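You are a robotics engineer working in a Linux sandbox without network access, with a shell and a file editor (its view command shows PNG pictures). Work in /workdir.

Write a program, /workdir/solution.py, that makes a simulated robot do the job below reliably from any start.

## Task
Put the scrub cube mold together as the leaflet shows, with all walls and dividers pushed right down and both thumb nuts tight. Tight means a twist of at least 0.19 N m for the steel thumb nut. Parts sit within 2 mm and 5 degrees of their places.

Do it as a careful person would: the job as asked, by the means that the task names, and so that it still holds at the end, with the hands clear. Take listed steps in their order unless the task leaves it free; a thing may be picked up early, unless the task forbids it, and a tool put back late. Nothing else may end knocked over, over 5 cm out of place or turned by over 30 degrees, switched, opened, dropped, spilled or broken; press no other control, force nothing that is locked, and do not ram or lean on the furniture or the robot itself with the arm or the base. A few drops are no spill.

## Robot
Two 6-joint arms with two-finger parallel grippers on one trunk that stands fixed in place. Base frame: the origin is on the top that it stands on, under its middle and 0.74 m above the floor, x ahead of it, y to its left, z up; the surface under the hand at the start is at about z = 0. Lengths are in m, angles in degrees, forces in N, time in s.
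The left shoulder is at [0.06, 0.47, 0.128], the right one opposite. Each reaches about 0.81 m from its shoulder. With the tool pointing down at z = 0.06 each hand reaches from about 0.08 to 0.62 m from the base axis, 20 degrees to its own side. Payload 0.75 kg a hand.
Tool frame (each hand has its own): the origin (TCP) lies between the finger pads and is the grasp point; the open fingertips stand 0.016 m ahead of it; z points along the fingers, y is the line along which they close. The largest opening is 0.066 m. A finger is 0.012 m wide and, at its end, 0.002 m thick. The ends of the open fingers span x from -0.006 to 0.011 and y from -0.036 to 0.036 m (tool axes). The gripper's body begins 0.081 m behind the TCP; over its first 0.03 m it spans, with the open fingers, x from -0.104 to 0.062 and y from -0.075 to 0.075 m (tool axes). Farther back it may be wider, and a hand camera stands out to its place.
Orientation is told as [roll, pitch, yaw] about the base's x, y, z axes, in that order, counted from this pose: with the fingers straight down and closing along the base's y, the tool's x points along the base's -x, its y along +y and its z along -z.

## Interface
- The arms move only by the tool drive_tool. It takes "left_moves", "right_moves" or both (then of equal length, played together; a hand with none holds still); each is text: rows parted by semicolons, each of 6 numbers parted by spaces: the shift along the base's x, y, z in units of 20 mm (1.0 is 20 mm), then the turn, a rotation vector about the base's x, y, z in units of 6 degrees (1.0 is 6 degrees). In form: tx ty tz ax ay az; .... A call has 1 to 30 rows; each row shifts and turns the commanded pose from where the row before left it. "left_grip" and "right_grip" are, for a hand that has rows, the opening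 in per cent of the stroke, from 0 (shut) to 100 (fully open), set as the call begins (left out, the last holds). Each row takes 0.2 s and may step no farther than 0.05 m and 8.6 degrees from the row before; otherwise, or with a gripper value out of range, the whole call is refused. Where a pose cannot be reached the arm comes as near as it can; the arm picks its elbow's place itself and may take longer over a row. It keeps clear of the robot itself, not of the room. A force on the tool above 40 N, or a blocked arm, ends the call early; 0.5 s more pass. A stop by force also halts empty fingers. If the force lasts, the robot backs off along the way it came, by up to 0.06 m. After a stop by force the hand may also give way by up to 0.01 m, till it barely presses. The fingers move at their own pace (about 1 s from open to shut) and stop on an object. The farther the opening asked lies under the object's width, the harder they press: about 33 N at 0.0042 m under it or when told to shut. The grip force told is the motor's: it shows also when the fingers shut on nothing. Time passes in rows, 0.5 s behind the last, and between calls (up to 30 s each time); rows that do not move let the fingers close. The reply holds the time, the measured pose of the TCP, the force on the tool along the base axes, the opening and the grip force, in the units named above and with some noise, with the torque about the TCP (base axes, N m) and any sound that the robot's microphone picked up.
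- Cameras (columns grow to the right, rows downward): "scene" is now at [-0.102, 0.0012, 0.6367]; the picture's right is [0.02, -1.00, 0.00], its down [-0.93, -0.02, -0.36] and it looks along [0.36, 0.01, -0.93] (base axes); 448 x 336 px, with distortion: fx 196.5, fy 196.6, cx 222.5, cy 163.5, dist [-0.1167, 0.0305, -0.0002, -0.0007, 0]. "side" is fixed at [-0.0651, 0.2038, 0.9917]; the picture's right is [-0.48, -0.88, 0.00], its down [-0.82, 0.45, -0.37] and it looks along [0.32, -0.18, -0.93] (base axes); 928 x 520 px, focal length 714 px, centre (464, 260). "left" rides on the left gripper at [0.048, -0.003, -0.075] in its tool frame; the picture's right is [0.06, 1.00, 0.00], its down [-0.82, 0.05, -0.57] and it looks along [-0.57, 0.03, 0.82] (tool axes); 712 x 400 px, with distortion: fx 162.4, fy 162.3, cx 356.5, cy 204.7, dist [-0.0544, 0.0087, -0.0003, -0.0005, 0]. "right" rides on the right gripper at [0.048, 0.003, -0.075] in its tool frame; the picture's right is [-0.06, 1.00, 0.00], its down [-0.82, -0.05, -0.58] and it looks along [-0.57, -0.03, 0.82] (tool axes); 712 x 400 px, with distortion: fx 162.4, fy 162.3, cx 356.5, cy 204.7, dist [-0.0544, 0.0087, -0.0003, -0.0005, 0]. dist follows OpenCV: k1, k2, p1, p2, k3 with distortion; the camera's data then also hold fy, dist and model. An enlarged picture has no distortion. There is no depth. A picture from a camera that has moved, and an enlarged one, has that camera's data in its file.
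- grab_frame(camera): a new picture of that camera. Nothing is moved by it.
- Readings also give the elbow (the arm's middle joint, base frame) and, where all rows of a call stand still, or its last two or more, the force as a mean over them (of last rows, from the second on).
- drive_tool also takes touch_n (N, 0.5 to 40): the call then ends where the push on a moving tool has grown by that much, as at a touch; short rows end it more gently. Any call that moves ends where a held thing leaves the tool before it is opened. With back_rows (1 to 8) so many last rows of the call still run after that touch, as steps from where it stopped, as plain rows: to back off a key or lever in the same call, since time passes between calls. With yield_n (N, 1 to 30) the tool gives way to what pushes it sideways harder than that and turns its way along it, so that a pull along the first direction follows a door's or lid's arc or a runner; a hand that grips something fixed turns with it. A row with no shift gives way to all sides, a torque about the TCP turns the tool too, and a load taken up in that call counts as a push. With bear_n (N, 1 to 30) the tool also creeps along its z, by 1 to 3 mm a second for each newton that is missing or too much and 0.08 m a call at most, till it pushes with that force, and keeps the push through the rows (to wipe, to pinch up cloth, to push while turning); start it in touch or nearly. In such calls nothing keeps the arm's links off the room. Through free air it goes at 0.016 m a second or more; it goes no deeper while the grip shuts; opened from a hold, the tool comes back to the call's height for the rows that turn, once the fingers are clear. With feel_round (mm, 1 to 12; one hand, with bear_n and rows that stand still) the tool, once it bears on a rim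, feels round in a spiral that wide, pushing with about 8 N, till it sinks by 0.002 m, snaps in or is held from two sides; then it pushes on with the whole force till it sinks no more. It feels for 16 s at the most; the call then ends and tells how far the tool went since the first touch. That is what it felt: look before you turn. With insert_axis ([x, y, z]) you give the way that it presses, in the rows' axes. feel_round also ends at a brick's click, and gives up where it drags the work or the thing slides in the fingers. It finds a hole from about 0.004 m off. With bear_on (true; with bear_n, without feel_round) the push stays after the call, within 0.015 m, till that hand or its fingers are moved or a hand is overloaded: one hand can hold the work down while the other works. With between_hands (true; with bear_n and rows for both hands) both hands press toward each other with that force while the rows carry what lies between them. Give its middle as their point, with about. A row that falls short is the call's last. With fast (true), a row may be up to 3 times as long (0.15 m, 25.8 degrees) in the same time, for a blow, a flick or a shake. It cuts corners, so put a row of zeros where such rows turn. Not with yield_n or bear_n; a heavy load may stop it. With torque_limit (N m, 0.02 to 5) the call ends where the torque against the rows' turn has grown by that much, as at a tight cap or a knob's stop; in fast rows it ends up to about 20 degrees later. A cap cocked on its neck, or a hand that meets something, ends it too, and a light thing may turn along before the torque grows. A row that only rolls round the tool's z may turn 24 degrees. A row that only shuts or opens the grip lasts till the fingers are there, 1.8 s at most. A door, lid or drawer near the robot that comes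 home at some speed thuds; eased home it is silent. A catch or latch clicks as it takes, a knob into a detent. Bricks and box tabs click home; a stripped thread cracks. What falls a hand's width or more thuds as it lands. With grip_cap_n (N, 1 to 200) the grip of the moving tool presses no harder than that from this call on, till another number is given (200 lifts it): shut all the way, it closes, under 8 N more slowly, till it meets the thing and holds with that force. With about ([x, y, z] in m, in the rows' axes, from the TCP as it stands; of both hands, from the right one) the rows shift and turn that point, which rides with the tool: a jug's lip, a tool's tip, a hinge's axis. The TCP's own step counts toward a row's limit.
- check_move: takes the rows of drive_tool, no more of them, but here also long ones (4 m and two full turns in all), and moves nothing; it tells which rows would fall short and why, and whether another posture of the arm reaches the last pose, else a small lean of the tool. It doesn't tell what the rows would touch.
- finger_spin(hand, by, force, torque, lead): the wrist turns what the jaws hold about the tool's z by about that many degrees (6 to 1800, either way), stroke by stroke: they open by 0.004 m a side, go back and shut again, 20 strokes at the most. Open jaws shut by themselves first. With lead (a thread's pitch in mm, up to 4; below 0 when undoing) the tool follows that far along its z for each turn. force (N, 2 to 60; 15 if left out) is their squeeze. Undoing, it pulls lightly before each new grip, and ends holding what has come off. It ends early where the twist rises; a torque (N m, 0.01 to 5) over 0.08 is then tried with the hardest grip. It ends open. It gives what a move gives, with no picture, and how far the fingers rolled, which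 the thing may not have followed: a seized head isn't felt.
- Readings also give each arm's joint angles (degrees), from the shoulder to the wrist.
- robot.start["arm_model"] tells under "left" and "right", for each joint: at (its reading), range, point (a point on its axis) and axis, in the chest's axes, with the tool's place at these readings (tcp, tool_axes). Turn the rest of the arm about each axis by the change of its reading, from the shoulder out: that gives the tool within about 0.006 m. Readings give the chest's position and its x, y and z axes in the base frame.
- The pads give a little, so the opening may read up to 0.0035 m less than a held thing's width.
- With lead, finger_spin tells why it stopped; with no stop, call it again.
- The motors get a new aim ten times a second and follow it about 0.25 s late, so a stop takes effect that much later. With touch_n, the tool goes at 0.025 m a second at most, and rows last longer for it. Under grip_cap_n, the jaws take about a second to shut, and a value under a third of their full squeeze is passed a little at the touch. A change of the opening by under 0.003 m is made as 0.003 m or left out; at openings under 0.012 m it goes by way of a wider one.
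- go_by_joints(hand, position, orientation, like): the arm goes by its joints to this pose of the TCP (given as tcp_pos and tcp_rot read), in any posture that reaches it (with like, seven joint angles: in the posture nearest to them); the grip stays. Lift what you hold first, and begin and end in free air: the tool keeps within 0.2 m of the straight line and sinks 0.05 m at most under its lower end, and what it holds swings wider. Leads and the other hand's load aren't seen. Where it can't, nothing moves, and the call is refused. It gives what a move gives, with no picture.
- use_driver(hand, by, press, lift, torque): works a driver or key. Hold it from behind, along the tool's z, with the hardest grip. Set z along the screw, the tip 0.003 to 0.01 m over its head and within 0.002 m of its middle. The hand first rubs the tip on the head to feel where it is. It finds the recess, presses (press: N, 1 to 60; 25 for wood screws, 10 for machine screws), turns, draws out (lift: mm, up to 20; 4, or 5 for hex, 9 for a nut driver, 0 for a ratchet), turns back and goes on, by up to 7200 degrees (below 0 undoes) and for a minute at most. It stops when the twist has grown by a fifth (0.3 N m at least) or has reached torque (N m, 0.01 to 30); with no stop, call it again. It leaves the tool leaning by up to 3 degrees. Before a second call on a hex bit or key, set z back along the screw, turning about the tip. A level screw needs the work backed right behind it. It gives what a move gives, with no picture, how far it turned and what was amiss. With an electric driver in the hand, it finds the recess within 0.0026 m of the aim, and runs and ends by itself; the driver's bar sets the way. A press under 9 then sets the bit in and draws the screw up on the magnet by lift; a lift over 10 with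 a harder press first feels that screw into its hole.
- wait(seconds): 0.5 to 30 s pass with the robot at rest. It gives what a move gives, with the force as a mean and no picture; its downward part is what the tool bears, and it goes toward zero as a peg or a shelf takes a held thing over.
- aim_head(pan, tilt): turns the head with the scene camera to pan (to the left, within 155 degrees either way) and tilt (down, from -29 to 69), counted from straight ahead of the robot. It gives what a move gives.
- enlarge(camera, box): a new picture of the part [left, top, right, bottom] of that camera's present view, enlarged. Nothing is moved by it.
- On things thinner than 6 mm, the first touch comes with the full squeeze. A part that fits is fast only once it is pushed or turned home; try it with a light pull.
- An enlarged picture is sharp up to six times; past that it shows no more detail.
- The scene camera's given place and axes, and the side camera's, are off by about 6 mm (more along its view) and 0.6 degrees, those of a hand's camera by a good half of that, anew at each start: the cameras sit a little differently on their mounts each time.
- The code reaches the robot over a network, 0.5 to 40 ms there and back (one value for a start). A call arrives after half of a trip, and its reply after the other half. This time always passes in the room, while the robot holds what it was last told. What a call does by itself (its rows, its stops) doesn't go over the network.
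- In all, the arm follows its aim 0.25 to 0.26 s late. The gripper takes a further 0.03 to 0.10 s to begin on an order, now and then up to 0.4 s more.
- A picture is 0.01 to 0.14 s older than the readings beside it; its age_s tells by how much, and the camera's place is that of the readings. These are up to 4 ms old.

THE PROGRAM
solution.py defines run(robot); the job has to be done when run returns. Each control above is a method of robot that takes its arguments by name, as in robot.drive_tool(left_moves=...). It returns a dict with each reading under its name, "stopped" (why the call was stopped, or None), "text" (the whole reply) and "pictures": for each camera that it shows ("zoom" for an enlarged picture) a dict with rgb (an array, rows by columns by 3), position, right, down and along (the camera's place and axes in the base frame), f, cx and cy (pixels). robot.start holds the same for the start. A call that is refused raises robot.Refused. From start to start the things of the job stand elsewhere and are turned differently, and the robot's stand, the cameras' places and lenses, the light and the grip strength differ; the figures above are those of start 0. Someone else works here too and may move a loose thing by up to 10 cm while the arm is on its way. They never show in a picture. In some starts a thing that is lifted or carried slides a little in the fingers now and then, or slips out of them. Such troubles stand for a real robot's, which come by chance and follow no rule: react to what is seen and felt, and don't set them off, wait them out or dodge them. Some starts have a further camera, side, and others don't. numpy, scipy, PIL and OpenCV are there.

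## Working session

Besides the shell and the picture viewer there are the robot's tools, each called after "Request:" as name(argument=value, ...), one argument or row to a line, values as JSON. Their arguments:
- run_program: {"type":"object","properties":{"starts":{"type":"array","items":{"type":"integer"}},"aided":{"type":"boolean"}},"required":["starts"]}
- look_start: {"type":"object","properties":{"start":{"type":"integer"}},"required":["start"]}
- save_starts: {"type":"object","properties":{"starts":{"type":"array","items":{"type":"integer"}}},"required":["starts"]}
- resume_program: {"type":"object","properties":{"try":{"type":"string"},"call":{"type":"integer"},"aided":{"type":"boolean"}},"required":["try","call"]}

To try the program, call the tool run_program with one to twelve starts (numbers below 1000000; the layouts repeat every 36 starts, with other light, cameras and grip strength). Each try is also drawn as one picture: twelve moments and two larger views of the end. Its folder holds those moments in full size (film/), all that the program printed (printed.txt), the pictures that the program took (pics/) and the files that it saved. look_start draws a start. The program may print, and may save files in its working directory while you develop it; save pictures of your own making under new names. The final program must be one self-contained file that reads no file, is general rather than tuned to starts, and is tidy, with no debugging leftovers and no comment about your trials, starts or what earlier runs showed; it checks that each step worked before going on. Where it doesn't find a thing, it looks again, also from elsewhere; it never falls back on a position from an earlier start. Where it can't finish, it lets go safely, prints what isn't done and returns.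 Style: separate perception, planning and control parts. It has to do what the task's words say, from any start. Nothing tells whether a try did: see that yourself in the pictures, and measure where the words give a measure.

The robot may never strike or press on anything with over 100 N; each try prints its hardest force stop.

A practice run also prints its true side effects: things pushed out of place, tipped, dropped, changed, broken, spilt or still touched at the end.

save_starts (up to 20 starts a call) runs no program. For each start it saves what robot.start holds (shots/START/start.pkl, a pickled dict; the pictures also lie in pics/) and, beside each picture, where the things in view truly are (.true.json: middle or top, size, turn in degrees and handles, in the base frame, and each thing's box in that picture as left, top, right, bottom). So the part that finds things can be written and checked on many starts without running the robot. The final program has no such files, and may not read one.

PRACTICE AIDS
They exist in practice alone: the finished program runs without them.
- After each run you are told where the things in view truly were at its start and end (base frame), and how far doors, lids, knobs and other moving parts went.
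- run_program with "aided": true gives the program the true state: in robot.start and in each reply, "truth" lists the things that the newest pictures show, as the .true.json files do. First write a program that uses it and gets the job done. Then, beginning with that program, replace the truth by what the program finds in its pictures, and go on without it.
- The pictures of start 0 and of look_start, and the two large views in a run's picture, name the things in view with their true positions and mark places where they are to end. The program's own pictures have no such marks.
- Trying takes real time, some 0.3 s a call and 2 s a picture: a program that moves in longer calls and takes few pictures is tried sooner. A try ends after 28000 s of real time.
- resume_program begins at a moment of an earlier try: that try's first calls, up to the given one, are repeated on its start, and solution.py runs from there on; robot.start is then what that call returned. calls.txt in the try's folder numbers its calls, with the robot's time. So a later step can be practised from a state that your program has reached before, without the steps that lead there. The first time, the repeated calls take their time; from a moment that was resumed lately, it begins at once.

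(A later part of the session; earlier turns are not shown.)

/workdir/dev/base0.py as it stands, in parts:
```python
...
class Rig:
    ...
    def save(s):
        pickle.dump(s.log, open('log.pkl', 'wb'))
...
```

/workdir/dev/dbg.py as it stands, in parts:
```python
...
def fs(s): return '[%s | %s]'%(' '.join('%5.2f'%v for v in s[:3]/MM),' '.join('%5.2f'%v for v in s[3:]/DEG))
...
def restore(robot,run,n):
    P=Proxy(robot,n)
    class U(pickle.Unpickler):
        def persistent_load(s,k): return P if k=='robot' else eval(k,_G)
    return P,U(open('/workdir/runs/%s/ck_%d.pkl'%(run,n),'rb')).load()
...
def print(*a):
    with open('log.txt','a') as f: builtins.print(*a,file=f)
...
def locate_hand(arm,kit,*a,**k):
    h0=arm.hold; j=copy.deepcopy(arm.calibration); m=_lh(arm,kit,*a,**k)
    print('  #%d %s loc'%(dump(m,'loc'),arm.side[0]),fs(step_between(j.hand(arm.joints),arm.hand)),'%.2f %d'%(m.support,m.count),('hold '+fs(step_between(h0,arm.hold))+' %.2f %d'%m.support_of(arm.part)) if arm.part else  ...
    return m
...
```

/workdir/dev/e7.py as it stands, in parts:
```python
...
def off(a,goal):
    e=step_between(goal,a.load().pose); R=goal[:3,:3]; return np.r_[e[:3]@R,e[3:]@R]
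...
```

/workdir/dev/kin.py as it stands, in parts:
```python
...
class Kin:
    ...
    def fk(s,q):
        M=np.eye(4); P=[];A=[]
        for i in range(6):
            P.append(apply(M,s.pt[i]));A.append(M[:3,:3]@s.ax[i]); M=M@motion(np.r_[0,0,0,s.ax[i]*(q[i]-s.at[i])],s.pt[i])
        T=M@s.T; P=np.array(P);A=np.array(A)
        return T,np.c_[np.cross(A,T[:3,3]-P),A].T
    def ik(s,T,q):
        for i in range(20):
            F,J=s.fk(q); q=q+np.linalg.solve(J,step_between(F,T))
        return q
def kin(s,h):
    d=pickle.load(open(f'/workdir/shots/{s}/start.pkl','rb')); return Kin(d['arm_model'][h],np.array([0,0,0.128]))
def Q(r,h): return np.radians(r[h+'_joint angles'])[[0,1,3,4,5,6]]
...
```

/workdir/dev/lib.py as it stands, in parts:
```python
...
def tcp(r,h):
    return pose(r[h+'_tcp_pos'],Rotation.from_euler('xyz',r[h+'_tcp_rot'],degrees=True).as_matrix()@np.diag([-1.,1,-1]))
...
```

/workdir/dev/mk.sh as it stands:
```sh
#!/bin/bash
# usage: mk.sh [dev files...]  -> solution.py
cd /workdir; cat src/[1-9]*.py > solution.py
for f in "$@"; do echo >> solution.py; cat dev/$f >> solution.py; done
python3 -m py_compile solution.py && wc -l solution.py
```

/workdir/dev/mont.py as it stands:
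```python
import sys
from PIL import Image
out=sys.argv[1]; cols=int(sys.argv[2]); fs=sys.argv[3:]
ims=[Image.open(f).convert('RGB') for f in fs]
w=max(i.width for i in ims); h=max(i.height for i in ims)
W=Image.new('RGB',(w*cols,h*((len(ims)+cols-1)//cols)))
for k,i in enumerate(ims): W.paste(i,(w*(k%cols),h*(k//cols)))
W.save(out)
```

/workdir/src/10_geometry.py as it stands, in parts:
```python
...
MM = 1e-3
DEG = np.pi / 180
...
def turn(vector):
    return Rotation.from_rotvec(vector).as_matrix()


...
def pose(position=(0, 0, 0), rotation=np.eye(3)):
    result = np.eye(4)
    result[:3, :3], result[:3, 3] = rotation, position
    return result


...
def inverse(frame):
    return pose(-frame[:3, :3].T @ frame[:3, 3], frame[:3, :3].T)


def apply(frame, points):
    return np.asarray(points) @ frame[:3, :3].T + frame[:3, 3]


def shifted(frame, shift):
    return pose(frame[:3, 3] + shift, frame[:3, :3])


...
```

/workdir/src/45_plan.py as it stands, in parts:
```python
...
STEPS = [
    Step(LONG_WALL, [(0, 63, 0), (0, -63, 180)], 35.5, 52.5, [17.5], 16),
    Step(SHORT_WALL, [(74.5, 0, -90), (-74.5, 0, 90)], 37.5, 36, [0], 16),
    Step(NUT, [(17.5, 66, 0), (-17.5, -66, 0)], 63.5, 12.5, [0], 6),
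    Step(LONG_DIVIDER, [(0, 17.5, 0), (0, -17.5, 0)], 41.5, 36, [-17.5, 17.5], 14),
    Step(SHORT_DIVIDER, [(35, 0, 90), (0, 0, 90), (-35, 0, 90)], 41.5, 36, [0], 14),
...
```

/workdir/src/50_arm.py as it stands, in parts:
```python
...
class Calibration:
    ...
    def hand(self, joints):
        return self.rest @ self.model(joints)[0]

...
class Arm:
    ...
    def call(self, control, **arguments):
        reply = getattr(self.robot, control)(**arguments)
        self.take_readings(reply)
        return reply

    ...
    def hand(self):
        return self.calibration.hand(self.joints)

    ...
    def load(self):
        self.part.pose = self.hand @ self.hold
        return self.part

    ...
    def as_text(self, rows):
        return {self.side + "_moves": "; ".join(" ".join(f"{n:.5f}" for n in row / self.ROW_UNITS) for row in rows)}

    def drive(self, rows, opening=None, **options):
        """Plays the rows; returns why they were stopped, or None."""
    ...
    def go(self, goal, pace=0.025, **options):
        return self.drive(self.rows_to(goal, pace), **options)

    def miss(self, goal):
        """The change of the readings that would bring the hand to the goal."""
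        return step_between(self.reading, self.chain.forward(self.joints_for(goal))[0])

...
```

```bash
cd /workdir/runs/013_start0; grep -n -E "MOVE|end|STOP|checkpoint" log.txt | cut -c1-200; awk '/MOVE short wall/{c++} c>=1' log.txt | head -75 | cut -c1-200
```

```text
11:== checkpoint 37 long wall t=61
12:MOVE long wall left 1 cost 0.1 lean 0 0.0s
21:== checkpoint 59 hover t=87
46:  end [ 0.36  0.21  0.47 |  0.31  0.19 -0.17]
47:== checkpoint 95 long wall t=115
48:MOVE long wall left 0 cost 0.1 lean 0 0.0s
57:== checkpoint 118 hover t=139
73:  end [ 0.09 -0.14 33.41 | -0.39  1.09 -0.13]
74:== checkpoint 149 short wall t=164
75:MOVE short wall left 0 cost 0.1 lean 0 0.0s
84:== checkpoint 171 hover t=188
94:  end [-0.32  0.14 34.22 |  0.40 -0.35 -0.36]
95:== checkpoint 191 short wall t=205
96:MOVE short wall left 1 cost 0.1 lean 0 0.0s
105:== checkpoint 214 hover t=231
126:  end [-0.26  0.01 -0.15 |  0.21  0.87 -0.34]
127:== checkpoint 250 thumb nut t=259
128:MOVE thumb nut left 0 cost 0.1 lean 0 0.9s
137:== checkpoint 274 hover t=290
152:  end [-0.47  0.14  5.57 |  0.20 -0.12 -0.03]
153:== checkpoint 302 nut t=310
155:   STOP 304 finger_spin the twist at the wrist rose to the torque asked for
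157:== checkpoint 306 thumb nut t=427
158:MOVE thumb nut left 1 cost 0.8 lean 0 0.2s
167:== checkpoint 332 hover t=459
179:  end [ 0.44  0.42 10.74 |  0.65 -0.47  0.12]
180:== checkpoint 357 nut t=477
183:   STOP 360 finger_spin the grip shut on nothing
185:== checkpoint 362 long divider t=664
186:MOVE long divider right 0 cost 1.1 lean 10 0.3s
195:== checkpoint 391 hover t=700
208:  end [ 0.47  1.90 28.31 |  0.55 -11.64 -0.42]
209:== checkpoint 412 long divider t=716
210:MOVE long divider right 1 cost 0.8 lean 5 0.1s
219:== checkpoint 437 hover t=743
236:  end [-0.67 -2.85 13.99 |  0.05 -5.48 -0.39]
237:== checkpoint 469 short divider t=769
238:MOVE short divider right 0 cost 0.4 lean 5 0.5s
247:== checkpoint 496 hover t=800
265:  end [ 3.75 -2.59 20.06 | -1.22  5.59 -0.67]
266:== checkpoint 529 short divider t=826
267:MOVE short divider right 1 cost 3.1 lean 15 0.3s
276:== checkpoint 553 hover t=863
297:  end [-1.34  0.33 12.48 | -0.89 -2.71 -0.52]
298:== checkpoint 577 short divider t=883
299:MOVE short divider left 2 cost 4.0 lean 25 0.1s
308:== checkpoint 609 hover t=927
325:  end [-4.62 -1.20 22.56 | -1.02 -1.47 -1.01]
MOVE short wall left 0 cost 0.1 lean 0 0.0s
  #21 l see [ 0.74  0.52  0.70 | -0.07  0.25  0.00] 0.58 84
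  #22 l see [-0.00 -0.10  0.32 |  0.19 -0.85  0.03] 0.60 82
  settle True [ 0.28  0.04 -0.35 |  0.13 -0.21 -0.04]
  #23 l see [-0.05  0.13 -0.27 |  0.06 -0.30  0.01] 0.63 86
  grip 0.0109 [-0.74 -0.17 -0.21 |  0.08 -0.21 -0.03]
  #24 l loc [ 0.89 -0.75  0.39 | -0.01  0.45  0.03] 0.60 362 hold [-0.26  0.42  0.19 |  1.00 -0.41  0.01] 0.58 70
  hold [-0.39 -0.29  0.40 |  0.80 -0.32  0.04] [  68.08   33.59   62.75   -1.53   84.04 -111.38]
  #25 l loc [-0.09  0.47 -0.07 |  0.03 -0.01  0.07] 0.60 353 hold [-0.01 -0.04  0.14 | -0.05 -0.21 -0.13] 0.60 69
== checkpoint 171 hover t=188
  settle True
    [ 0.13 -0.29 39.14 | -0.10 -0.02 -0.11] [-3.5  7.5 -0.3] [-0.12 -0.21 -0.01]
    [ 0.13 -0.09 38.64 | -0.10 -0.02 -0.11] [-0.8  1.9  2.8] [ 0.3  -0.01 -0.01]
    [ 0.01  1.22 37.25 |  0.30 -0.02  0.10] [ 1.  -2.6  4.4] [ 0.27 -0.02 -0.05]
    [ 0.15  0.41 35.15 |  0.20 -0.12  0.11] [ 1.7 -3.7  5.1] [ 0.29  0.14 -0.06]
    [-0.15  0.32 34.95 |  0.20 -0.11  0.01] [ 1.2 -2.6  7.5] [0.25 0.38 0.  ]
    [-0.25  0.32 34.85 |  0.20 -0.11  0.01] [ 0.8 -3.4  9.5] [ 0.31  0.36 -0.02]
    [-0.31  0.04 34.64 |  0.30  0.09  0.01] [ 2.2 -4.9 14.4] [0.32 0.36 0.02]
  #26 l loc [-0.24  0.35 -0.24 | -0.07 -0.07 -0.32] 0.61 356 hold [-0.46  0.00  0.53 | -0.00 -0.43  0.07] 0.60 69
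  end [-0.32  0.14 34.22 |  0.40 -0.35 -0.36]
== checkpoint 191 short wall t=205
MOVE short wall left 1 cost 0.1 lean 0 0.0s
  #27 l see [ 1.26  0.53  0.83 | -0.01  0.64 -0.28] 0.60 104
  #28 l see [ 0.11  0.08  0.11 | -0.02  0.20 -0.05] 0.62 82
  settle True [ 0.17  0.36  0.97 | -0.12 -0.07  0.02]
  #29 l see [-0.07  0.05 -0.00 | -0.09  0.09 -0.02] 0.62 81
  grip 0.0109 [-0.09  0.66  1.16 | -0.11  0.12  0.10]
  #30 l loc [-0.75  0.18 -0.49 |  0.04  0.04 -0.09] 0.50 402 hold [-0.27 -0.08  0.23 |  0.12  0.16  0.10] 0.62 70
  hold [ 0.33 -0.21 -0.94 |  0.24  0.04  0.01] [  59.78    6.94  103.17   -1.99   69.43 -119.56]
  #31 l loc [ 0.02 -0.13 -0.14 |  0.00  0.05  0.04] 0.50 423 hold [-0.00 -0.01 -0.01 |  0.03  0.04 -0.01] 0.63 70
== checkpoint 214 hover t=231
  settle False
    [ 0.35 -0.53 38.87 | -0.07 -0.11 -0.18] [ 4.7 -6.8  0.4] [ 0.18  0.21 -0.02]
    [ 0.25 -1.05 38.78 | -0.17 -0.11 -0.08] [ 3.3 -5.2  0.3] [0.17 0.2  0.05]
    [ 0.29 -0.47 37.28 | -0.26 -0.21 -0.07] [ 3.7 -5.   0. ] [ 0.2   0.06 -0.03]
    [-0.01 -0.17 35.98 | -0.26 -0.21 -0.06] [ 3.3 -5.6  2.3] [0.23 0.15 0.  ]
    [ 0.13 -0.32 35.39 | -0.46 -0.32 -0.06] [ 2.4 -4.5  2.3] [ 0.22  0.12 -0.01]
    [-0.30 -0.13 34.99 | -0.46 -0.22 -0.16] [ 0.6 -0.6  4. ] [ 0.17  0.02 -0.1 ]
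    [-0.47  0.50 32.37 |  0.04 -0.01  0.15] [-1.2  2.8  0.1] [-0.18 -0.09 -0.05]
    [-0.50  0.61 31.46 |  0.14  0.09  0.05] [-1.1  1.2  1.8] [ 0.17  0.19 -0.01]
    [ 0.11  0.13 28.46 |  0.24  0.09  0.06] [ 0.2 -0.2  5.4] [ 0.26  0.23 -0.04]
    [ 0.29  0.04 25.07 | -0.15 -0.13 -0.01] [-0.9  0.2  5.4] [0.29 0.17 0.01]
    [ 0.44  0.32 20.17 | -0.25 -0.25  0.01] [ 0.5 -1.4  3.8] [0.24 0.16 0.01]
    [ 0.76  0.11 16.47 | -0.24 -0.25 -0.07] [ 1.2 -1.4  5.1] [ 0.27  0.15 -0.05]
    [ 0.44  0.14 12.86 | -0.14 -0.16  0.04] [ 1.4 -0.9  5.5] [ 0.29  0.13 -0.08]
    [ 0.42 -0.15  9.26 | -0.04 -0.06 -0.04] [ 0.  -0.1  5.2] [ 0.3   0.12 -0.06]
    [ 0.45 -0.08  4.56 | -0.13 -0.08 -0.02] [ 0.8 -1.7  4.4] [ 0.26  0.1  -0.07]
    [-0.42  0.23  1.05 |  0.28  0.13  0.29] [-0.8  3.5  1.2] [ 0.07 -0.01 -0.01]
    [-0.45  0.25  0.65 |  0.37  0.24  0.29] [-2.2  3.1  6.9] [ 0.24 -0.12  0.01]
    [-0.13 -0.02 -0.05 |  0.17  0.22  0.09] [-1.1  0.4 15.2] [ 0.34 -0.08  0.05]
  #32 l loc [ 0.17  0.39  0.03 | -0.05 -0.12 -0.12] 0.54 412 hold [-0.47 -0.03  0.27 |  0.15 -0.60  0.27] 0.59 69
  end [-0.26  0.01 -0.15 |  0.21  0.87 -0.34]
== checkpoint 250 thumb nut t=259
MOVE thumb nut left 0 cost 0.1 lean 0 0.9s
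  #33 l see [-0.13  0.21 -0.82 | -0.48  0.05 -0.01] 0.63 44
  #34 l see [ 0.13 -0.27  0.24 | -0.76 -0.09 -0.05] 0.53 79
  settle True [-0.31  0.43  1.45 |  0.17 -0.03  0.02]
  #35 l see [-0.05  0.03  0.21 |  0.32 -0.05  0.20] 0.51 86
  grip 0.025 [-0.05 -0.03  2.28 |  0.48 -0.10  0.23]
  #36 l loc [ 0.34 -0.21  0.79 |  0.28 -0.02  0.40] 0.51 438 hold [-0.43 -0.10  0.30 | -0.04 -0.24  0.01] 0.66 44
  hold [-0.44 -0.01 -1.95 | -0.21 -0.70 -0.20] [ 58.2   27.33  71.39  -1.71  79.27 119.32]
  #37 l loc [-0.68 -0.59 -1.25 |  0.19  0.08 -0.29] 0.50 439 hold [ 0.00  0.01  0.24 | -0.04 -0.10 -0.00] 0.68 44
== checkpoint 274 hover t=290
  settle False
    [-1.16  0.18 16.55 |  0.12 -0.05 -0.18] [-1.4  3.2 -1.4] [ 0.12  0.01 -0.05]
    [-1.16 -0.80 16.56 | -0.19  0.01 -0.17] [-1.6  2.5  0.2] [ 0.25  0.06 -0.05]
    [ 0.60 -1.35 16.05 | -0.42 -0.20  0.03] [ 2.3 -5.3  3.5] [0.29 0.04 0.  ]
    [-0.23 -0.63 13.26 | -0.37 -0.12  0.05] [ 4.  -6.5  3.7] [ 0.24  0.03 -0.04]
    [-0.63  0.18 10.26 | -0.37 -0.12  0.06] [ 2.8 -6.2  2.1] [ 0.3   0.09 -0.05]
    [-0.75  0.51  9.86 | -0.23 -0.08  0.06] [-4.8  6.8 -1.4] [-0.26 -0.05  0.05]
    [-0.75  0.42  9.76 | -0.23 -0.08  0.06] [-5.   6.8  3.2] [ 0.15  0.17 -0.03]
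    [-0.51  0.28  5.36 | -0.00  0.13 -0.03] [-3.6  6.   1.6] [-0.07 -0.01 -0.01]
    [-0.51  0.28  5.36 | -0.00  0.13 -0.03] [-3.4  3.8  5. ] [0.17 0.09 0.01]
    [-0.51  0.18  5.36 | -0.00  0.13 -0.03] [-1.9  1.5  9.2] [0.39 0.26 0.04]
    [-0.39  0.17  5.26 | -0.05  0.04 -0.03] [-3.2  4.6 11.9] [0.36 0.28 0.04]
```

```bash
cd /workdir/runs/013_start0; sed -n '22,46p;54,73p;149,184p' log.txt | cut -c1-900; sed -n '302,306p;357,361p' calls.txt; ls -l --time-style=full-iso ck_* | awk '{print substr($7,1,8),$9}' | sort | tr '\n' ' '
```

```text
  settle True
    [-0.32  0.16 56.35 |  0.04  0.22  0.05] [ 1.3 -3.9  1.9] [0.25 0.18 0.05]
    [-0.20 -0.69 56.13 | -0.16  0.22  0.05] [-0.2 -0.5  1.2] [-0.04  0.1  -0.01]
    [-0.08 -0.62 55.30 | -0.16  0.11  0.15] [1.1 0.5 2.2] [0.25 0.17 0.03]
    [-0.52 -0.84 53.53 | -0.16  0.21  0.16] [ 1.6 -1.3  2.7] [0.23 0.18 0.01]
    [-0.11 -0.32 51.51 | -0.07  0.13 -0.23] [ 0.6 -1.   4.8] [0.27 0.02 0.  ]
    [ 0.08  0.28 49.01 |  0.03  0.13 -0.22] [ 1.5 -1.8  4. ] [0.31 0.09 0.  ]
    [-0.64  0.46 45.41 |  0.02  0.12 -0.20] [ 1.  -0.6  4.2] [ 0.3   0.09 -0.03]
    [-0.63  0.66 41.79 |  0.12  0.02 -0.18] [ 0.  -1.5  3.6] [0.24 0.09 0.03]
    [ 0.24  0.48 37.89 | -0.09  0.10  0.24] [-0.2 -1.7  4.3] [0.28 0.15 0.03]
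    [ 0.37  0.90 33.44 |  0.01 -0.10  0.16] [-1.   1.7  1.2] [-0.1  -0.07  0.01]
    [ 0.31  0.93 31.50 |  0.11 -0.29  0.16] [-0.2 -3.4  3.3] [0.22 0.12 0.02]
    [ 0.14  0.47 27.54 | -0.00 -0.10  0.08] [-1.8 -1.9  3.7] [0.27 0.12 0.02]
    [ 0.23  0.43 22.72 | -0.11 -0.10  0.01] [-0.5 -1.9  3.7] [0.24 0.09 0.02]
    [ 0.19  0.51 17.94 |  0.07 -0.09 -0.27] [ 0.  -3.2  4.3] [0.28 0.03 0.03]
    [-0.20  0.31 14.52 |  0.17 -0.19 -0.26] [-0.1 -2.6  3.8] [0.28 0.09 0.03]
    [-0.02  0.17 10.61 |  0.05  0.20 -0.02] [-0.6 -1.3  3.9] [0.3  0.1  0.02]
    [-0.26  0.31  5.44 |  0.04  0.29  0.00] [-0.8 -0.9  4.4] [ 0.29  0.13 -0.01]
    [ 0.19  0.48  2.77 | -0.06  0.09  0.01] [-1.4  2.3  2.3] [-0.25  0.12 -0.03]
    [ 0.67  0.38  0.88 | -0.06 -0.21  0.01] [-1.6  1.4  3.4] [0.04 0.18 0.02]
    [ 0.67  0.38  0.68 | -0.06 -0.21  0.01] [-2.9  4.9  6.5] [0.05 0.21 0.01]
    [ 0.67  0.38  0.68 | -0.06 -0.21  0.01] [-2.7  4.6 11.1] [0.28 0.32 0.02]
    [ 0.32  0.11  0.53 | -0.16 -0.02  0.12] [-0.5 -0.8 15.8] [0.44 0.41 0.04]
  #14 l loc [-0.39  0.09 -0.10 | -0.06  0.01 -0.08] 0.60 217 hold [ 0.10  0.02  0.06 |  0.42 -0.02  0.27] 0.59 114
  end [ 0.36  0.21  0.47 |  0.31  0.19 -0.17]
  #18 l loc [ 0.14 -0.03  0.51 |  0.12 -0.15  0.14] 0.64 273 hold [ 0.41 -0.69 -0.15 | -0.58 -0.06 -0.18] 0.63 108
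  hold [ 0.49  0.10 -2.43 | -0.95 -0.17 -0.16] [ 58.74  28.53  67.64  -1.99  83.69 -30.19]
  #19 l loc [-0.22  0.32  0.14 | -0.02 -0.01  0.02] 0.63 274 hold [ 0.00 -0.03  0.00 |  0.09 -0.03  0.02] 0.63 108
== checkpoint 118 hover t=139
  settle False
    [ 0.77  0.26 54.92 |  0.14 -0.08  0.00] [ 3.  -4.3 -2.7] [-0.05  0.14  0.01]
    [ 1.09  0.48 54.98 |  0.24 -0.18  0.00] [ 4.5 -7.3  0.2] [0.14 0.27 0.03]
    [ 1.22  0.82 53.04 |  0.34 -0.28  0.02] [ 7.5 -9.8  1.2] [0.15 0.23 0.02]
    [ 0.58 -0.36 52.92 |  0.04 -0.08  0.01] [-0.4 -0.5 -2.7] [-0.23 -0.17  0.  ]
    [ 0.17 -0.79 51.76 | -0.06  0.02  0.02] [ 5.2 -9.6  2.4] [ 0.24  0.13 -0.01]
    [-0.09 -0.65 50.02 |  0.04 -0.08  0.03] [ 4.4 -8.5  1.7] [ 0.21  0.14 -0.01]
    [ 0.16 -0.11 49.15 |  0.15 -0.28  0.04] [ 3.9 -5.7  1.1] [0.23 0.12 0.04]
    [ 0.07  0.09 48.15 |  0.15 -0.28  0.04] [ 3.6 -5.   3.2] [0.23 0.15 0.05]
    [ 0.20  0.10 46.91 |  0.15 -0.38  0.05] [ 1.1 -1.4  4. ] [0.27 0.19 0.04]
    [ 0.16  0.51 44.78 |  0.15 -0.18  0.06] [-0.2  0.7  3. ] [0.14 0.25 0.02]
    [ 0.27  0.52 41.48 |  0.15 -0.18  0.07] [ 0.1 -1.6  4.4] [0.2  0.21 0.01]
    [ 0.10  0.28 40.14 |  0.25 -0.27  0.28] [ 3.7 -5.4 13.5] [0.39 0.35 0.08]
    [ 0.33  0.36 39.80 |  0.26 -0.37  0.09] [ 2.2 -4.3 15. ] [0.48 0.16 0.04]
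  #20 l loc [-0.23 -0.07 -0.37 |  0.01 -0.09 -0.01] 0.63 273 hold [ 0.13 -0.11 -0.49 |  0.47  1.20  0.05] 0.62 107
  end [ 0.09 -0.14 33.41 | -0.39  1.09 -0.13]
    [-0.39  0.17  5.26 | -0.05  0.04 -0.03] [-3.2  4.6 11.9] [0.36 0.28 0.04]
    [-0.39  0.17  5.26 | -0.05  0.04 -0.03] [-3.4  3.9 14.3] [0.42 0.27 0.03]
  #38 l loc [-0.13 -0.00  0.61 | -0.11 -0.09 -0.08] 0.50 439 hold [-0.32  0.08  0.28 | -0.10 -0.32 -0.01] 0.69 42
  end [-0.47  0.14  5.57 |  0.20 -0.12 -0.03]
== checkpoint 302 nut t=310
  SPIN [ 0.61 -0.16 -5.69 |  2.26  0.33 84.09] ['time: 379.8', 'left_tcp_pos: [0.3267, 0.0558, 0.0796]', 'left_tcp_rot: [-2.2, 0.0, 144.6]', 'left_ft_force: [-1.0, 2.2, -0.8]', 'left_mean force: [-2.56, 4.59, -1.13]', 'left_ft_torque: [-0.04, -0.07, -0.03]', 'left_width: 0.0659', 'left_grasp_force: 0.0', 'left_joint angles: [58.0, 30.9, 0.0, 73.8, -2.1, 76.1, -156.9]', 'fingers rolled: 376.0', 'strokes: 5']
   STOP 304 finger_spin the twist at the wrist rose to the torque asked for
  SPIN [ 1.36  1.27 -5.84 |  2.35 -0.21 96.80] ['time: 423.6', 'left_tcp_pos: [0.3275, 0.0573, 0.0795]', 'left_tcp_rot: [-2.7, 0.5, 157.3]', 'left_ft_force: [-1.7, 4.3, -0.5]', 'left_mean force: [-1.31, 2.71, -0.12]', 'left_ft_torque: [0.12, -0.1, -0.04]', 'left_width: 0.0371', 'left_grasp_force: 0.1', 'left_joint angles: [58.1, 30.9, 0.0, 73.7, -2.6, 76.4, -144.0]', 'fingers rolled: 98.0', 'strokes: 4', 'stopped: the twist at the wrist rose to the torque asked for']
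== checkpoint 306 thumb nut t=427
MOVE thumb nut left 1 cost 0.8 lean 0 0.2s
  #39 l see [-1.03 -0.65 -1.47 | -0.19 -0.09  0.15] 0.55 69
  #40 l see [-0.13  0.29 -0.05 | -0.12  0.20 -0.04] 0.57 77
  settle True [ 0.19  0.27 -0.01 |  0.03 -0.11 -0.00]
  #41 l see [-0.05  0.07  0.44 |  0.05 -0.32  0.01] 0.55 88
  grip 0.0242 [-1.44  2.41  0.36 |  0.36 -0.02  0.01]
  #42 l loc [-0.43  0.39 -0.28 | -0.33 -0.17  0.30] 0.49 342 hold [ 0.15 -1.43 -0.22 | -0.50 -0.54  0.15] 0.62 41
  hold [-2.39 -0.03 -0.59 | -0.47 -0.90  0.14] [ 71.31  10.89  97.24  -0.78  70.82 117.32]
  #43 l loc [ 0.40 -0.27 -0.10 | -0.04  0.04  0.01] 0.50 342 hold [ 0.13  0.02 -0.20 |  0.07 -0.17 -0.00] 0.61 41
== checkpoint 332 hover t=459
  settle False
    [-1.99 -1.23 13.32 | -0.22  0.31  0.04] [ 0.9 -2.4 -2.6] [-0.28  0.   -0.01]
    [-1.69 -0.91 13.32 | -0.12  0.29  0.04] [ 0.4 -1.6 -0.8] [0.27 0.1  0.  ]
    [-1.02 -0.38 13.53 |  0.05  0.14  0.05] [-2.1  3.9  0.2] [0.23 0.05 0.01]
    [ 0.88  0.01 13.55 |  0.13 -0.39  0.05] [-1.7  3.5  0.3] [ 0.31 -0.01 -0.02]
    [ 1.78  1.07 12.46 |  0.47 -0.68  0.07] [ 1.1 -3.1  4.3] [ 0.25 -0.06 -0.03]
    [ 0.71  0.29 10.95 |  0.15 -0.29  0.06] [-1.2  0.9  5.6] [0.03 0.02 0.03]
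    [ 0.57  0.32 10.85 |  0.16 -0.29  0.07] [ 0.5 -2.1 10.9] [0.37 0.13 0.06]
    [ 0.15  0.57 10.54 |  0.20 -0.09  0.06] [-2.3  3.7 11.2] [0.15 0.16 0.08]
    [-0.09  0.78 10.34 |  0.20 -0.09  0.07] [-1.6  3.3 14.4] [0.36 0.07 0.01]
  #44 l loc [ 0.13  0.29  0.28 | -0.03  0.08 -0.02] 0.49 353 hold [ 0.26 -0.02 -0.23 |  0.58  0.19  0.00] 0.63 42
  end [ 0.44  0.42 10.74 |  0.65 -0.47  0.12]
== checkpoint 357 nut t=477
  SPIN [ 0.28 -1.99 -14.90 |  1.22  1.69 65.14] ['time: 550.2', 'left_tcp_pos: [0.1919, 0.0891, 0.0706]', 'left_tcp_rot: [-3.3, -0.3, 110.4]', 'left_ft_force: [1.2, -2.3, 4.2]', 'left_mean force: [1.28, -2.35, 4.12]', 'left_ft_torque: [0.27, -0.02, -0.04]', 'left_width: 0.0659', 'left_grasp_force: 0.0', 'left_joint angles: [72.5, 15.0, 0.0, 101.1, -3.6, 64.3, -175.6]', 'fingers rolled: 271.0', 'strokes: 4']
  SPIN [-2.08 -0.44 -26.25 |  1.73  2.66 89.38] ['time: 621.2', 'left_tcp_pos: [0.1952, 0.0906, 0.0593]', 'left_tcp_rot: [-4.2, 0.3, 134.6]', 'left_ft_force: [-0.8, 2.2, 1.5]', 'left_mean force: [-0.69, 1.2, 1.61]', 'left_ft_torque: [0.13, -0.05, -0.05]', 'left_width: 0.0659', 'left_grasp_force: 0.2', 'left_joint angles: [72.3, 16.6, 0.0, 101.2, -4.3, 63.8, -151.1]', 'fingers rolled: 3.0', 'strokes: 3']
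   STOP 360 finger_spin the grip shut on nothing
  SPIN [-0.89 -0.30 -42.73 |  2.55  4.02 63.02] ['time: 659.8', 'left_tcp_pos: [0.1936, 0.0887, 0.0428]', 'left_tcp_rot: [-5.1, -2.1, 108.3]', 'left_ft_force: [1.4, -4.3, 5.8]', 'left_mean force: [0.77, -1.95, 4.48]', 'left_ft_torque: [0.29, 0.04, -0.16]', 'left_width: 0.0257', 'left_grasp_force: 16.4', 'left_joint angles: [73.2, 18.7, 0.0, 101.7, -5.7, 62.0, -175.9]', 'fingers rolled: 0.0', 'strokes: 0', 'stopped: the grip shut on nothing']
302 309.8 s enlarge
303 379.8 s finger_spin
304 423.6 s finger_spin
305 425.5 s drive_tool
306 427.1 s drive_tool
357 477.2 s enlarge
358 550.2 s finger_spin
359 621.2 s finger_spin
360 659.8 s finger_spin
361 662.3 s drive_tool
11:15:59 ck_37.pkl 11:16:35 ck_59.pkl 11:17:29 ck_95.pkl 11:17:59 ck_118.pkl 11:18:38 ck_149.pkl 11:19:08 ck_171.pkl 11:19:37 ck_191.pkl 11:20:05 ck_214.pkl 11:20:56 ck_250.pkl 11:21:22 ck_274.pkl 11:21:59 ck_302.pkl 11:25:28 ck_306.pkl 11:26:01 ck_332.pkl 11:26:31 ck_357.pkl 11:30:03 ck_362.pkl 11:30:46 ck_391.pkl 11:31:38 ck_412.pkl 11:32:09 ck_437.pkl 11:33:01 ck_469.pkl 11:33:42 ck_496.pkl 11:34:54 ck_529.pkl 11:35:58 ck_553.pkl 11:37:04 ck_577.pkl 11:38:01 ck_609.pkl 
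```

```bash
cd /workdir/dev; cat plot.py | head -30; cat > t9.py <<'E'
from kin import *
from plot import *
run,s,h=sys.argv[1],int(sys.argv[2]),'left'
L=pickle.load(open(f'/workdir/runs/{run}/log.pkl','rb'))
k=kin(s,h); A=[]
for i,(n,kw,r,c) in enumerate(L[1:int(sys.argv[3])]):
    if 'left_tcp_pos' in r:
        q=k.ik(tcp(r,h),Q(r,h)); qc=k.ik(pose(*c[h]),Q(r,h)); J=k.fk(q)[1]
        A.append([np.degrees(qc),np.degrees(q),-J.T@np.r_[r['left_ft_force'],r['left_ft_torque']]])
A=np.array(A); np.save('/tmp/A.npy',A)
for j in range(6):
    e=np.radians(A[:,0,j]-A[:,1,j]); p=np.polyfit(e,A[:,2,j],1); print(j,p,'res',np.std(A[:,2,j]-np.polyval(p,e)),'tau range',np.percentile(A[:,2,j],[3,25,50,75,97]))
E
python3 t9.py 008_start0 0 120;python3 t9.py 007_start0 0 92
```

```text
import numpy as np, cv2
COL=[(200,0,0),(0,150,0),(0,0,220),(200,120,0),(150,0,180),(0,160,160),(90,90,90)]
def plot(series,title='',W=700,H=230,x=None,dots=True):
    im=np.full((H,W,3),255,np.uint8); lo=min(np.nanmin(s) for s in series); hi=max(np.nanmax(s) for s in series)+1e-9
    xs=[np.arange(len(s)) if x is None else np.asarray(x) for s in series]; x0=min(v.min() for v in xs); x1=max(v.max() for v in xs)
    Yp=lambda v:int(H-18-(v-lo)/(hi-lo)*(H-36)); Xp=lambda v:int(45+(v-x0)/(x1-x0)*(W-55))
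    def ticks(a,b):
        st=10**np.floor(np.log10((b-a)/3)); st*=5 if (b-a)/st>20 else 2 if (b-a)/st>9 else 1
        return np.arange(np.ceil(a/st),b/st)*st
    for t in ticks(lo,hi): cv2.line(im,(45,Yp(t)),(W,Yp(t)),(225,225,225)); cv2.putText(im,'%g'%round(t,4),(0,Yp(t)+4),0,.38,(0,0,0),1,16)
    for t in ticks(x0,x1): cv2.line(im,(Xp(t),15),(Xp(t),H-15),(225,225,225)); cv2.putText(im,'%g'%round(t,4),(Xp(t)-6,H-3),0,.38,(0,0,0),1,16)
    for s,xx,c in zip(series,xs,COL*5):
        P=[(Xp(a),Yp(b)) for a,b in zip(xx,s) if np.isfinite(b)]
        cv2.polylines(im,[np.array(P)],False,c,1,16)
        if dots:
            for p in P: cv2.circle(im,p,2,c,-1)
    cv2.putText(im,title,(50,12),0,.45,(0,0,0),1,16); return im
0 [31.03 -0.03] res 0.20528626230185984 tau range [-0.41 -0.13 -0.01  0.15  0.4 ]
1 [72.72  1.35] res 0.6596800187430965 tau range [-1.08 -0.07  0.33  0.96  1.81]
2 [274.53   1.75] res 1.1457426130814834 tau range [-3.77 -0.1   0.85  1.61  2.59]
3 [15.32  0.02] res 0.09972269233369573 tau range [-0.16 -0.04  0.03  0.1   0.23]
4 [75.12  0.27] res 0.8026612605488841 tau range [-2.02 -0.15  0.21  0.63  1.33]
5 [3.25 0.  ] res 0.024223314696532917 tau range [-0.04 -0.02 -0.    0.02  0.04]
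0 [22.07 -0.01] res 0.22973494558618646 tau range [-0.37 -0.16  0.01  0.23  0.42]
1 [107.03   1.42] res 0.6653328341629613 tau range [-2.08 -1.37  0.35  1.06  1.77]
2 [170.77   1.71] res 1.4196004729013687 tau range [-3.14 -0.66  0.26  1.43  2.94]
3 [27.7   0.03] res 0.12977408658973708 tau range [-0.22 -0.03  0.09  0.19  0.31]
4 [27.19  0.15] res 0.831875704867109 tau range [-1.45 -0.29  0.29  0.65  1.9 ]
5 [4.38 0.01] res 0.029316490144115408 tau range [-0.05 -0.01  0.01  0.04  0.07]
```

```bash
cd /workdir/dev; sed '/^def run/,$d' e7.py > c7.py; cat > e8.py <<'E'
def glide(a,target,steps):
    """part to target, descending only"""
    for k in range(14):
        m=a.miss(target@inverse(a.hold))
        if m[2]>-0.0008: break
        dz=max(m[2],-0.003) if a.force[2]>1 else max(m[2]-0.002,-0.005); m*=0.7; m[2]=dz; a.drive([m])
def tilted(goal,z,shift,tilt,half):
    return shifted(goal,Z*z)@pose(np.r_[shift,-half])@pose(rotation=turn(tilt))@pose(Z*half)
def local(a,goal,s):
    R=goal[:3,:3]; w=R@np.array(s[3:])*DEG; foot=apply(a.load().pose,-Z*a.part.shape.size[2]/2)
    return np.r_[R@np.array(s[:3])*MM+np.cross(w,a.hand[:3,3]-foot),w]
def trials(mv,kit,step,kinds,roll=3):
    a,goal=mv.arm,mv.goal; rng=np.random.default_rng(1); half=step.shape.size[2]/2; E=step.entry
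    def say(t): o=off(a,goal); o[2]-=E; print('   %-6s'%t,fs(o),a.force); return o[2]<-0.0028
    def down(d): a.drive([[0,0,-d*MM/2,0,0,0]]*2)
    for n,kind in enumerate(kinds):
        bias=rng.normal(size=3)*[0.4*MM,0.4*MM,0.2*DEG]; t0=a.robot.last['time']; print(kind,'bias',bias/[MM,MM,DEG])
        sh,ti=(bias[:2],[0,0,bias[2]]) if kind!='B' else (bias[:2]+[-1.3*MM,-1.3*MM],[-roll*DEG,0.8*DEG,bias[2]])
        a.go(tilted(goal,E+0.012,sh,ti,half)@inverse(a.hold),0.008)
        if n%3==0: locate_hand(a,kit,1)
        glide(a,tilted(goal,E+0.001,sh,ti,half),5); say('glide'); down(4); ok=say('down')
        if kind=='B':
            a.drive([local(a,goal,[1,1,-.4,0,0,0])]*4); say('push'); a.drive([local(a,goal,[-.5,-.5,-1.3,roll/3,-.27,0])]*3); ok=say('level')
        elif ok: kind='A'
        elif kind=='C':
            t=np.linspace(0,1,21); path=np.c_[2.5*np.sin(2*np.pi*t),2.5*np.sin(6*np.pi*t),-2*t,0*t,0*t,0.8*np.sin(8*np.pi*t)]
            a.drive([local(a,goal,d) for d in np.diff(path,axis=0)]); ok=say('wiggle')
        elif kind=='D':
            r=a.call('drive_tool',**a.as_text(np.zeros((2,6))),bear_n=6,feel_round=3); ok=say('feel'); print([l for l in r['text'].split('\n') if not l.startswith(('right','chest','head','left_'))])
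        print('RESULT',kind,ok,'%.0fs'%(a.robot.last['time']-t0))
        a.go(shifted(a.hand,Z*(E+0.02-off(a,goal)[2])),0.008)
def run(robot):
    P,(kit,arms,mv)=restore(robot,'013_start0',171)
    trials(mv,kit,STEPS[1],'BCBCBCBCBCBCBCDDD')
E
./mk.sh dbg.py c7.py e8.py
```

```text
1048 solution.py
```

Request:
resume_program(
  try="013_start0",
  call=171,
  aided=true,
)

```text
start 0: the program ran to its end; ended at 378 s after 183 calls; force stops 0; side effects: mould end0 is still touched; picture: runs/014_start0/film.png
truly, at the start (base frame, m): long mold wall middle [0.382, 0.307, 0.029], turned -90.0 degrees; short mold wall middle [0.257, 0.307, 0.027], turned -90.0 degrees; long divider middle [0.341, -0.15, 0.031], turned -90.0 degrees; long mold wall middle [0.32, 0.307, 0.029], turned -90.0 degrees; short mold wall middle [0.153, 0.318, 0.027], turned 92.0 degrees; long divider middle [0.386, -0.15, 0.031], turned -90.0 degrees; short divider middle [0.208, -0.15, 0.031], turned -90.0 degrees; short divider middle [0.253, -0.15, 0.031], turned -90.0 degrees; short divider middle [0.296, -0.15, 0.031], turned -90.0 degrees; steel thumb nut middle [0.388, 0.021, 0.017], turned -74.0 degrees; steel thumb nut middle [0.384, 0.11, 0.017], turned 0.0 degrees; mold base middle [0.257, 0.075, 0.043], turned -90.0 degrees; mold parts board middle [0.287, 0.075, 0.011], turned -90.0 degrees; mold leaflet middle [0.52, 0.075, 0.133], turned -90.0 degrees
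truly, at the end (base frame, m): long mold wall middle [0.192, 0.078, 0.045], turned 89.0 degrees; short mold wall middle [0.252, 0.003, 0.088], turned 180.0 degrees; long divider middle [0.341, -0.15, 0.031], turned -90.0 degrees; long mold wall middle [0.318, 0.076, 0.045], turned -91.0 degrees; short mold wall middle [0.153, 0.318, 0.027], turned 92.0 degrees; long divider middle [0.386, -0.15, 0.031], turned -90.0 degrees; short divider middle [0.208, -0.15, 0.031], turned -90.0 degrees; short divider middle [0.253, -0.15, 0.031], turned -90.0 degrees; short divider middle [0.296, -0.15, 0.031], turned -90.0 degrees; steel thumb nut middle [0.388, 0.021, 0.017], turned -74.0 degrees; steel thumb nut middle [0.384, 0.11, 0.017], turned 0.0 degrees; mold base middle [0.255, 0.076, 0.043], turned -91.0 degrees; mold parts board middle [0.287, 0.075, 0.011], turned -90.0 degrees; mold leaflet middle [0.52, 0.075, 0.133], turned -90.0 degrees
```

```bash
cd /workdir/runs; cat $(ls -d * | tail -1)/log.txt | cut -c1-330
```

```text
B bias [0.14 0.33 0.07]
  #1 l loc [ 0.38  0.30  0.10 | -0.04  0.14 -0.01] 0.61 364 hold [ 0.04  0.07 -0.17 | -0.08  0.48  0.15] 0.62 71
   glide  [-0.41  1.49  0.78 | -2.91  0.93 -0.05] [-2.4  5.6  3.1]
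   down   [-0.80  2.48  0.29 | -2.69  0.86 -0.55] [-1.4  1.   8.8]
   push   [-0.90  2.67  0.29 | -2.69  0.85 -0.46] [-6.  18.5  6.6]
   level  [-1.44  2.56 -0.20 |  0.53  0.63 -0.55] [ 0.3 -0.5 16.8]
RESULT B False 7s
C bias [-0.52  0.36  0.09]
   glide  [-0.11  0.88  1.00 | -0.08 -0.09  0.23] [  4.3 -13.    1.8]
   down   [-0.91  0.19 -0.91 | -0.08 -0.09  0.25] [  3.6 -11.3   3.1]
   wiggle [-1.27 -1.08 -1.39 |  0.24 -0.27 -0.05] [ 3.9 -9.7  4.6]
RESULT C False 8s
B bias [-0.21  0.23  0.07]
   glide  [-1.82 -0.92 -1.24 | -3.32  0.71  0.36] [ 2.5 -6.9  4.3]
   down   [-0.41 -0.24 -5.22 | -3.12  0.72  0.28] [ 2.6 -6.5  4. ]
   push   [ 1.60  0.34 -6.11 | -3.14  0.71  0.58] [-0.6  4.9  1.2]
   level  [ 1.88 -0.12 -21.93 | -1.20 -0.41  0.63] [  7.6 -17.1   0.1]
RESULT B True 9s
C bias [0.12 0.01 0.11]
  #2 l loc [-0.02 -0.26  0.20 |  0.00 -0.04 -0.03] 0.61 360 hold [ 0.04  0.08 -0.11 | -0.44  0.56  0.07] 0.59 71
   glide  [-0.06 -0.57  0.52 | -0.03 -0.10  0.23] [ 0.8 -2.   4.4]
   down   [-0.18 -0.14 -1.28 |  0.06  0.00  0.34] [ 1.8 -4.7  9.7]
   wiggle [ 0.31 -0.78 -13.30 | -0.73 -0.10 -0.02] [-1.5  3.2 -4.2]
RESULT C True 12s
B bias [-0.29 -0.07 -0.1 ]
   glide  [-1.59 -0.68  0.40 | -3.36  0.70  0.10] [ 2.  -5.7  4.8]
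   down   [-0.81  0.35 -1.69 | -3.27  0.81  0.11] [ 0.8 -2.2  5.6]
   push   [ 1.35  0.83 -6.28 | -3.77  0.69  0.12] [-1.8  9.5  0.7]
   level  [ 1.64  0.11 -21.12 | -1.54 -0.03  0.10] [  7.9 -19.6   0.4]
RESULT B True 9s
C bias [ 0.24  0.02 -0.06]
   glide  [ 0.61  0.24  1.13 | -0.02  0.00 -0.17] [ 1.  -2.5  4.8]
   down   [ 0.42  0.67 -2.57 | -0.02  0.01 -0.26] [ 1.4 -3.4  4. ]
   wiggle [ 1.61 -0.84 -14.10 | -0.72 -0.09 -0.51] [  5.4 -11.3   0. ]
RESULT C True 13s
B bias [-0.31 -0.1   0.  ]
  #3 l loc [-0.19  0.03 -0.35 | -0.06  0.00 -0.04] 0.57 348 hold [ 1.99  0.17 -2.50 | -0.54  7.50 -1.15] 0.40 71
   glide  [-1.38 -1.08  0.35 | -3.34  0.59  0.07] [ 3.9 -7.7  2.9]
   down   [-2.09 -1.15 -2.26 | -3.24  0.68  0.20] [ 3.6 -6.4  2.7]
   push   [-2.18 -1.08 -3.86 | -3.35  0.67  0.49] [-6.2 15.6 -1.3]
   level  [-0.42 -0.24 -12.34 | -0.95 -0.18  0.76] [  7.8 -16.6   4.1]
RESULT B True 9s
C bias [-0.11  0.52  0.2 ]
   glide  [ 0.07 -0.09 -0.81 | -0.14  0.03  0.13] [-5.7 14.8 -2.2]
   down   [ 0.14 -0.15 -4.52 | -0.53 -0.17  0.08] [-6.2 12.4 -1.3]
RESULT A True 7s
B bias [-1.08 -0.76 -0.03]
   glide  [-1.52 -0.80 -2.06 | -3.13  0.80 -0.18] [ 2.6 -5.9  3. ]
   down   [-2.41 -1.65 -5.47 | -3.04  0.80 -0.05] [ 0.5 -0.4  1.9]
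   push   [-2.79 -1.70 -7.77 | -3.25  0.79  0.23] [-4.2 14.3  0. ]
   level  [-4.61 -0.38 -13.18 | -0.34  0.54  0.37] [  7.9 -14.2   7.8]
RESULT B True 8s
C bias [-0.17  0.09  0.04]
  #4 l loc [ 0.06  0.06 -0.07 |  0.04 -0.27 -0.15] 0.57 247 hold [ 2.21 -0.09 -0.88 |  0.43  3.74  0.25] 0.39 78
   glide  [-0.08  0.83  1.76 |  0.07 -0.12 -0.17] [ 1.5 -3.9  3.4]
   down   [-0.11  0.99 -2.34 |  0.17 -0.02 -0.13] [ 0.9 -2.4  4.3]
   wiggle [-1.12 -0.66 -11.38 | -0.33 -0.02 -0.08] [ 3.2 -9.9  2.3]
RESULT C True 11s
B bias [ 0.85 -0.44 -0.08]
   glide  [ 0.39  0.33  1.44 | -2.82  0.81 -0.15] [ 1.9 -4.2  4.3]
   down   [-0.19  0.29 -1.16 | -2.72  0.72 -0.23] [ 2.6 -6.6  6.6]
   push   [-0.89 -0.04 -2.66 | -2.82  0.71 -0.04] [-0.9  3.6  3.9]
   level  [-1.73 -0.17 -16.50 | -0.83  0.07  0.03] [  7.7 -16.    5.4]
RESULT B True 10s
C bias [0.82 0.26 0.13]
   glide  [ 1.15  0.56  0.97 |  0.25  0.17  0.19] [-0.2  0.4  2.8]
   down   [ 0.49  0.21 -2.85 | -0.04 -0.03  0.24] [-0.5  1.4  3.8]
RESULT A True 8s
B bias [-0.21 -0.66  0.03]
  #5 l loc [ 0.42 -0.33  0.11 | -0.01  0.08  0.15] 0.56 226 hold [-2.22  0.15  0.18 | -0.11  6.25  0.64] 0.40 79
   glide  [-0.80  0.33 -2.20 | -2.78  0.94  0.25] [ 1.4 -4.2  1. ]
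   down   [-0.38  0.06 -3.60 | -2.77  0.84  0.26] [ 3.2 -6.6  4. ]
   push   [-0.03  0.42 -5.19 | -2.96  0.63  0.19] [-7.7 16.3 -0.5]
   level  [ 0.58  0.09 -21.06 | -1.16 -0.57  0.20] [ 11.6 -20.7   0.6]
RESULT B True 7s
C bias [ 0.04 -0.49 -0.14]
   glide  [-0.26 -0.33 -0.25 | -0.11 -0.04 -0.13] [ 1.9 -3.1  2.7]
   down   [-0.58 -0.10 -1.65 | -0.02  0.06  0.01] [ 2.6 -1.3  6.5]
   wiggle [ 0.38 -0.86 -14.67 | -0.40 -0.14 -0.05] [-3.7  5.9 -6.5]
RESULT C True 12s
D bias [-0.03 -0.38 -0.02]
   glide  [-0.01 -0.31 -0.24 |  0.36  0.17  0.04] [  7.6 -15.4   1.2]
   down   [-0.51 -0.38 -0.34 |  0.46  0.18  0.07] [-0.9  0.6  0.1]
   feel   [ 0.82 -1.00 -15.51 |  2.54  1.14  0.36] [3.7 2.1 6.4]
['time: 364.0', "left joints allow a turn about the tool's z of: [50.0, -290.0]", 'the left tool went since the first touch: [-0.0006, 0.0017, -0.0034]']
RESULT D True 24s
D bias [ 0.04  0.01 -0.1 ]
  #6 l loc [ 2.30 -1.01 -0.20 |  0.06 -0.01  0.64] 0.54 284 hold [-0.32  0.01 -2.48 |  0.79  6.61  0.31] 0.33 83
   glide  [-1.25 -0.01  0.33 | -0.15  0.04 -0.21] [-2.6  5.1  2. ]
   down   [-1.26  0.24 -5.27 | -0.08  0.14  0.16] [ 3.1 -4.8  3.3]
RESULT A True 6s
D bias [0.24 0.36 0.06]
   glide  [-0.42  0.16 -2.74 |  0.03 -0.16  0.09] [ 10.6 -19.7  -0.1]
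   down   [-0.42  0.09 -4.04 |  0.12 -0.15  0.14] [  8.7 -12.5  -0.5]
RESULT A True 3s
```

```bash
cd /workdir/runs; python3 ../dev/mont.py /tmp/a.png 2 014_start0/m002* 014_start0/m003* 013_start0/m04[89]* 013_start0/m046* 013_start0/m037*
```

```text
(no output)
```

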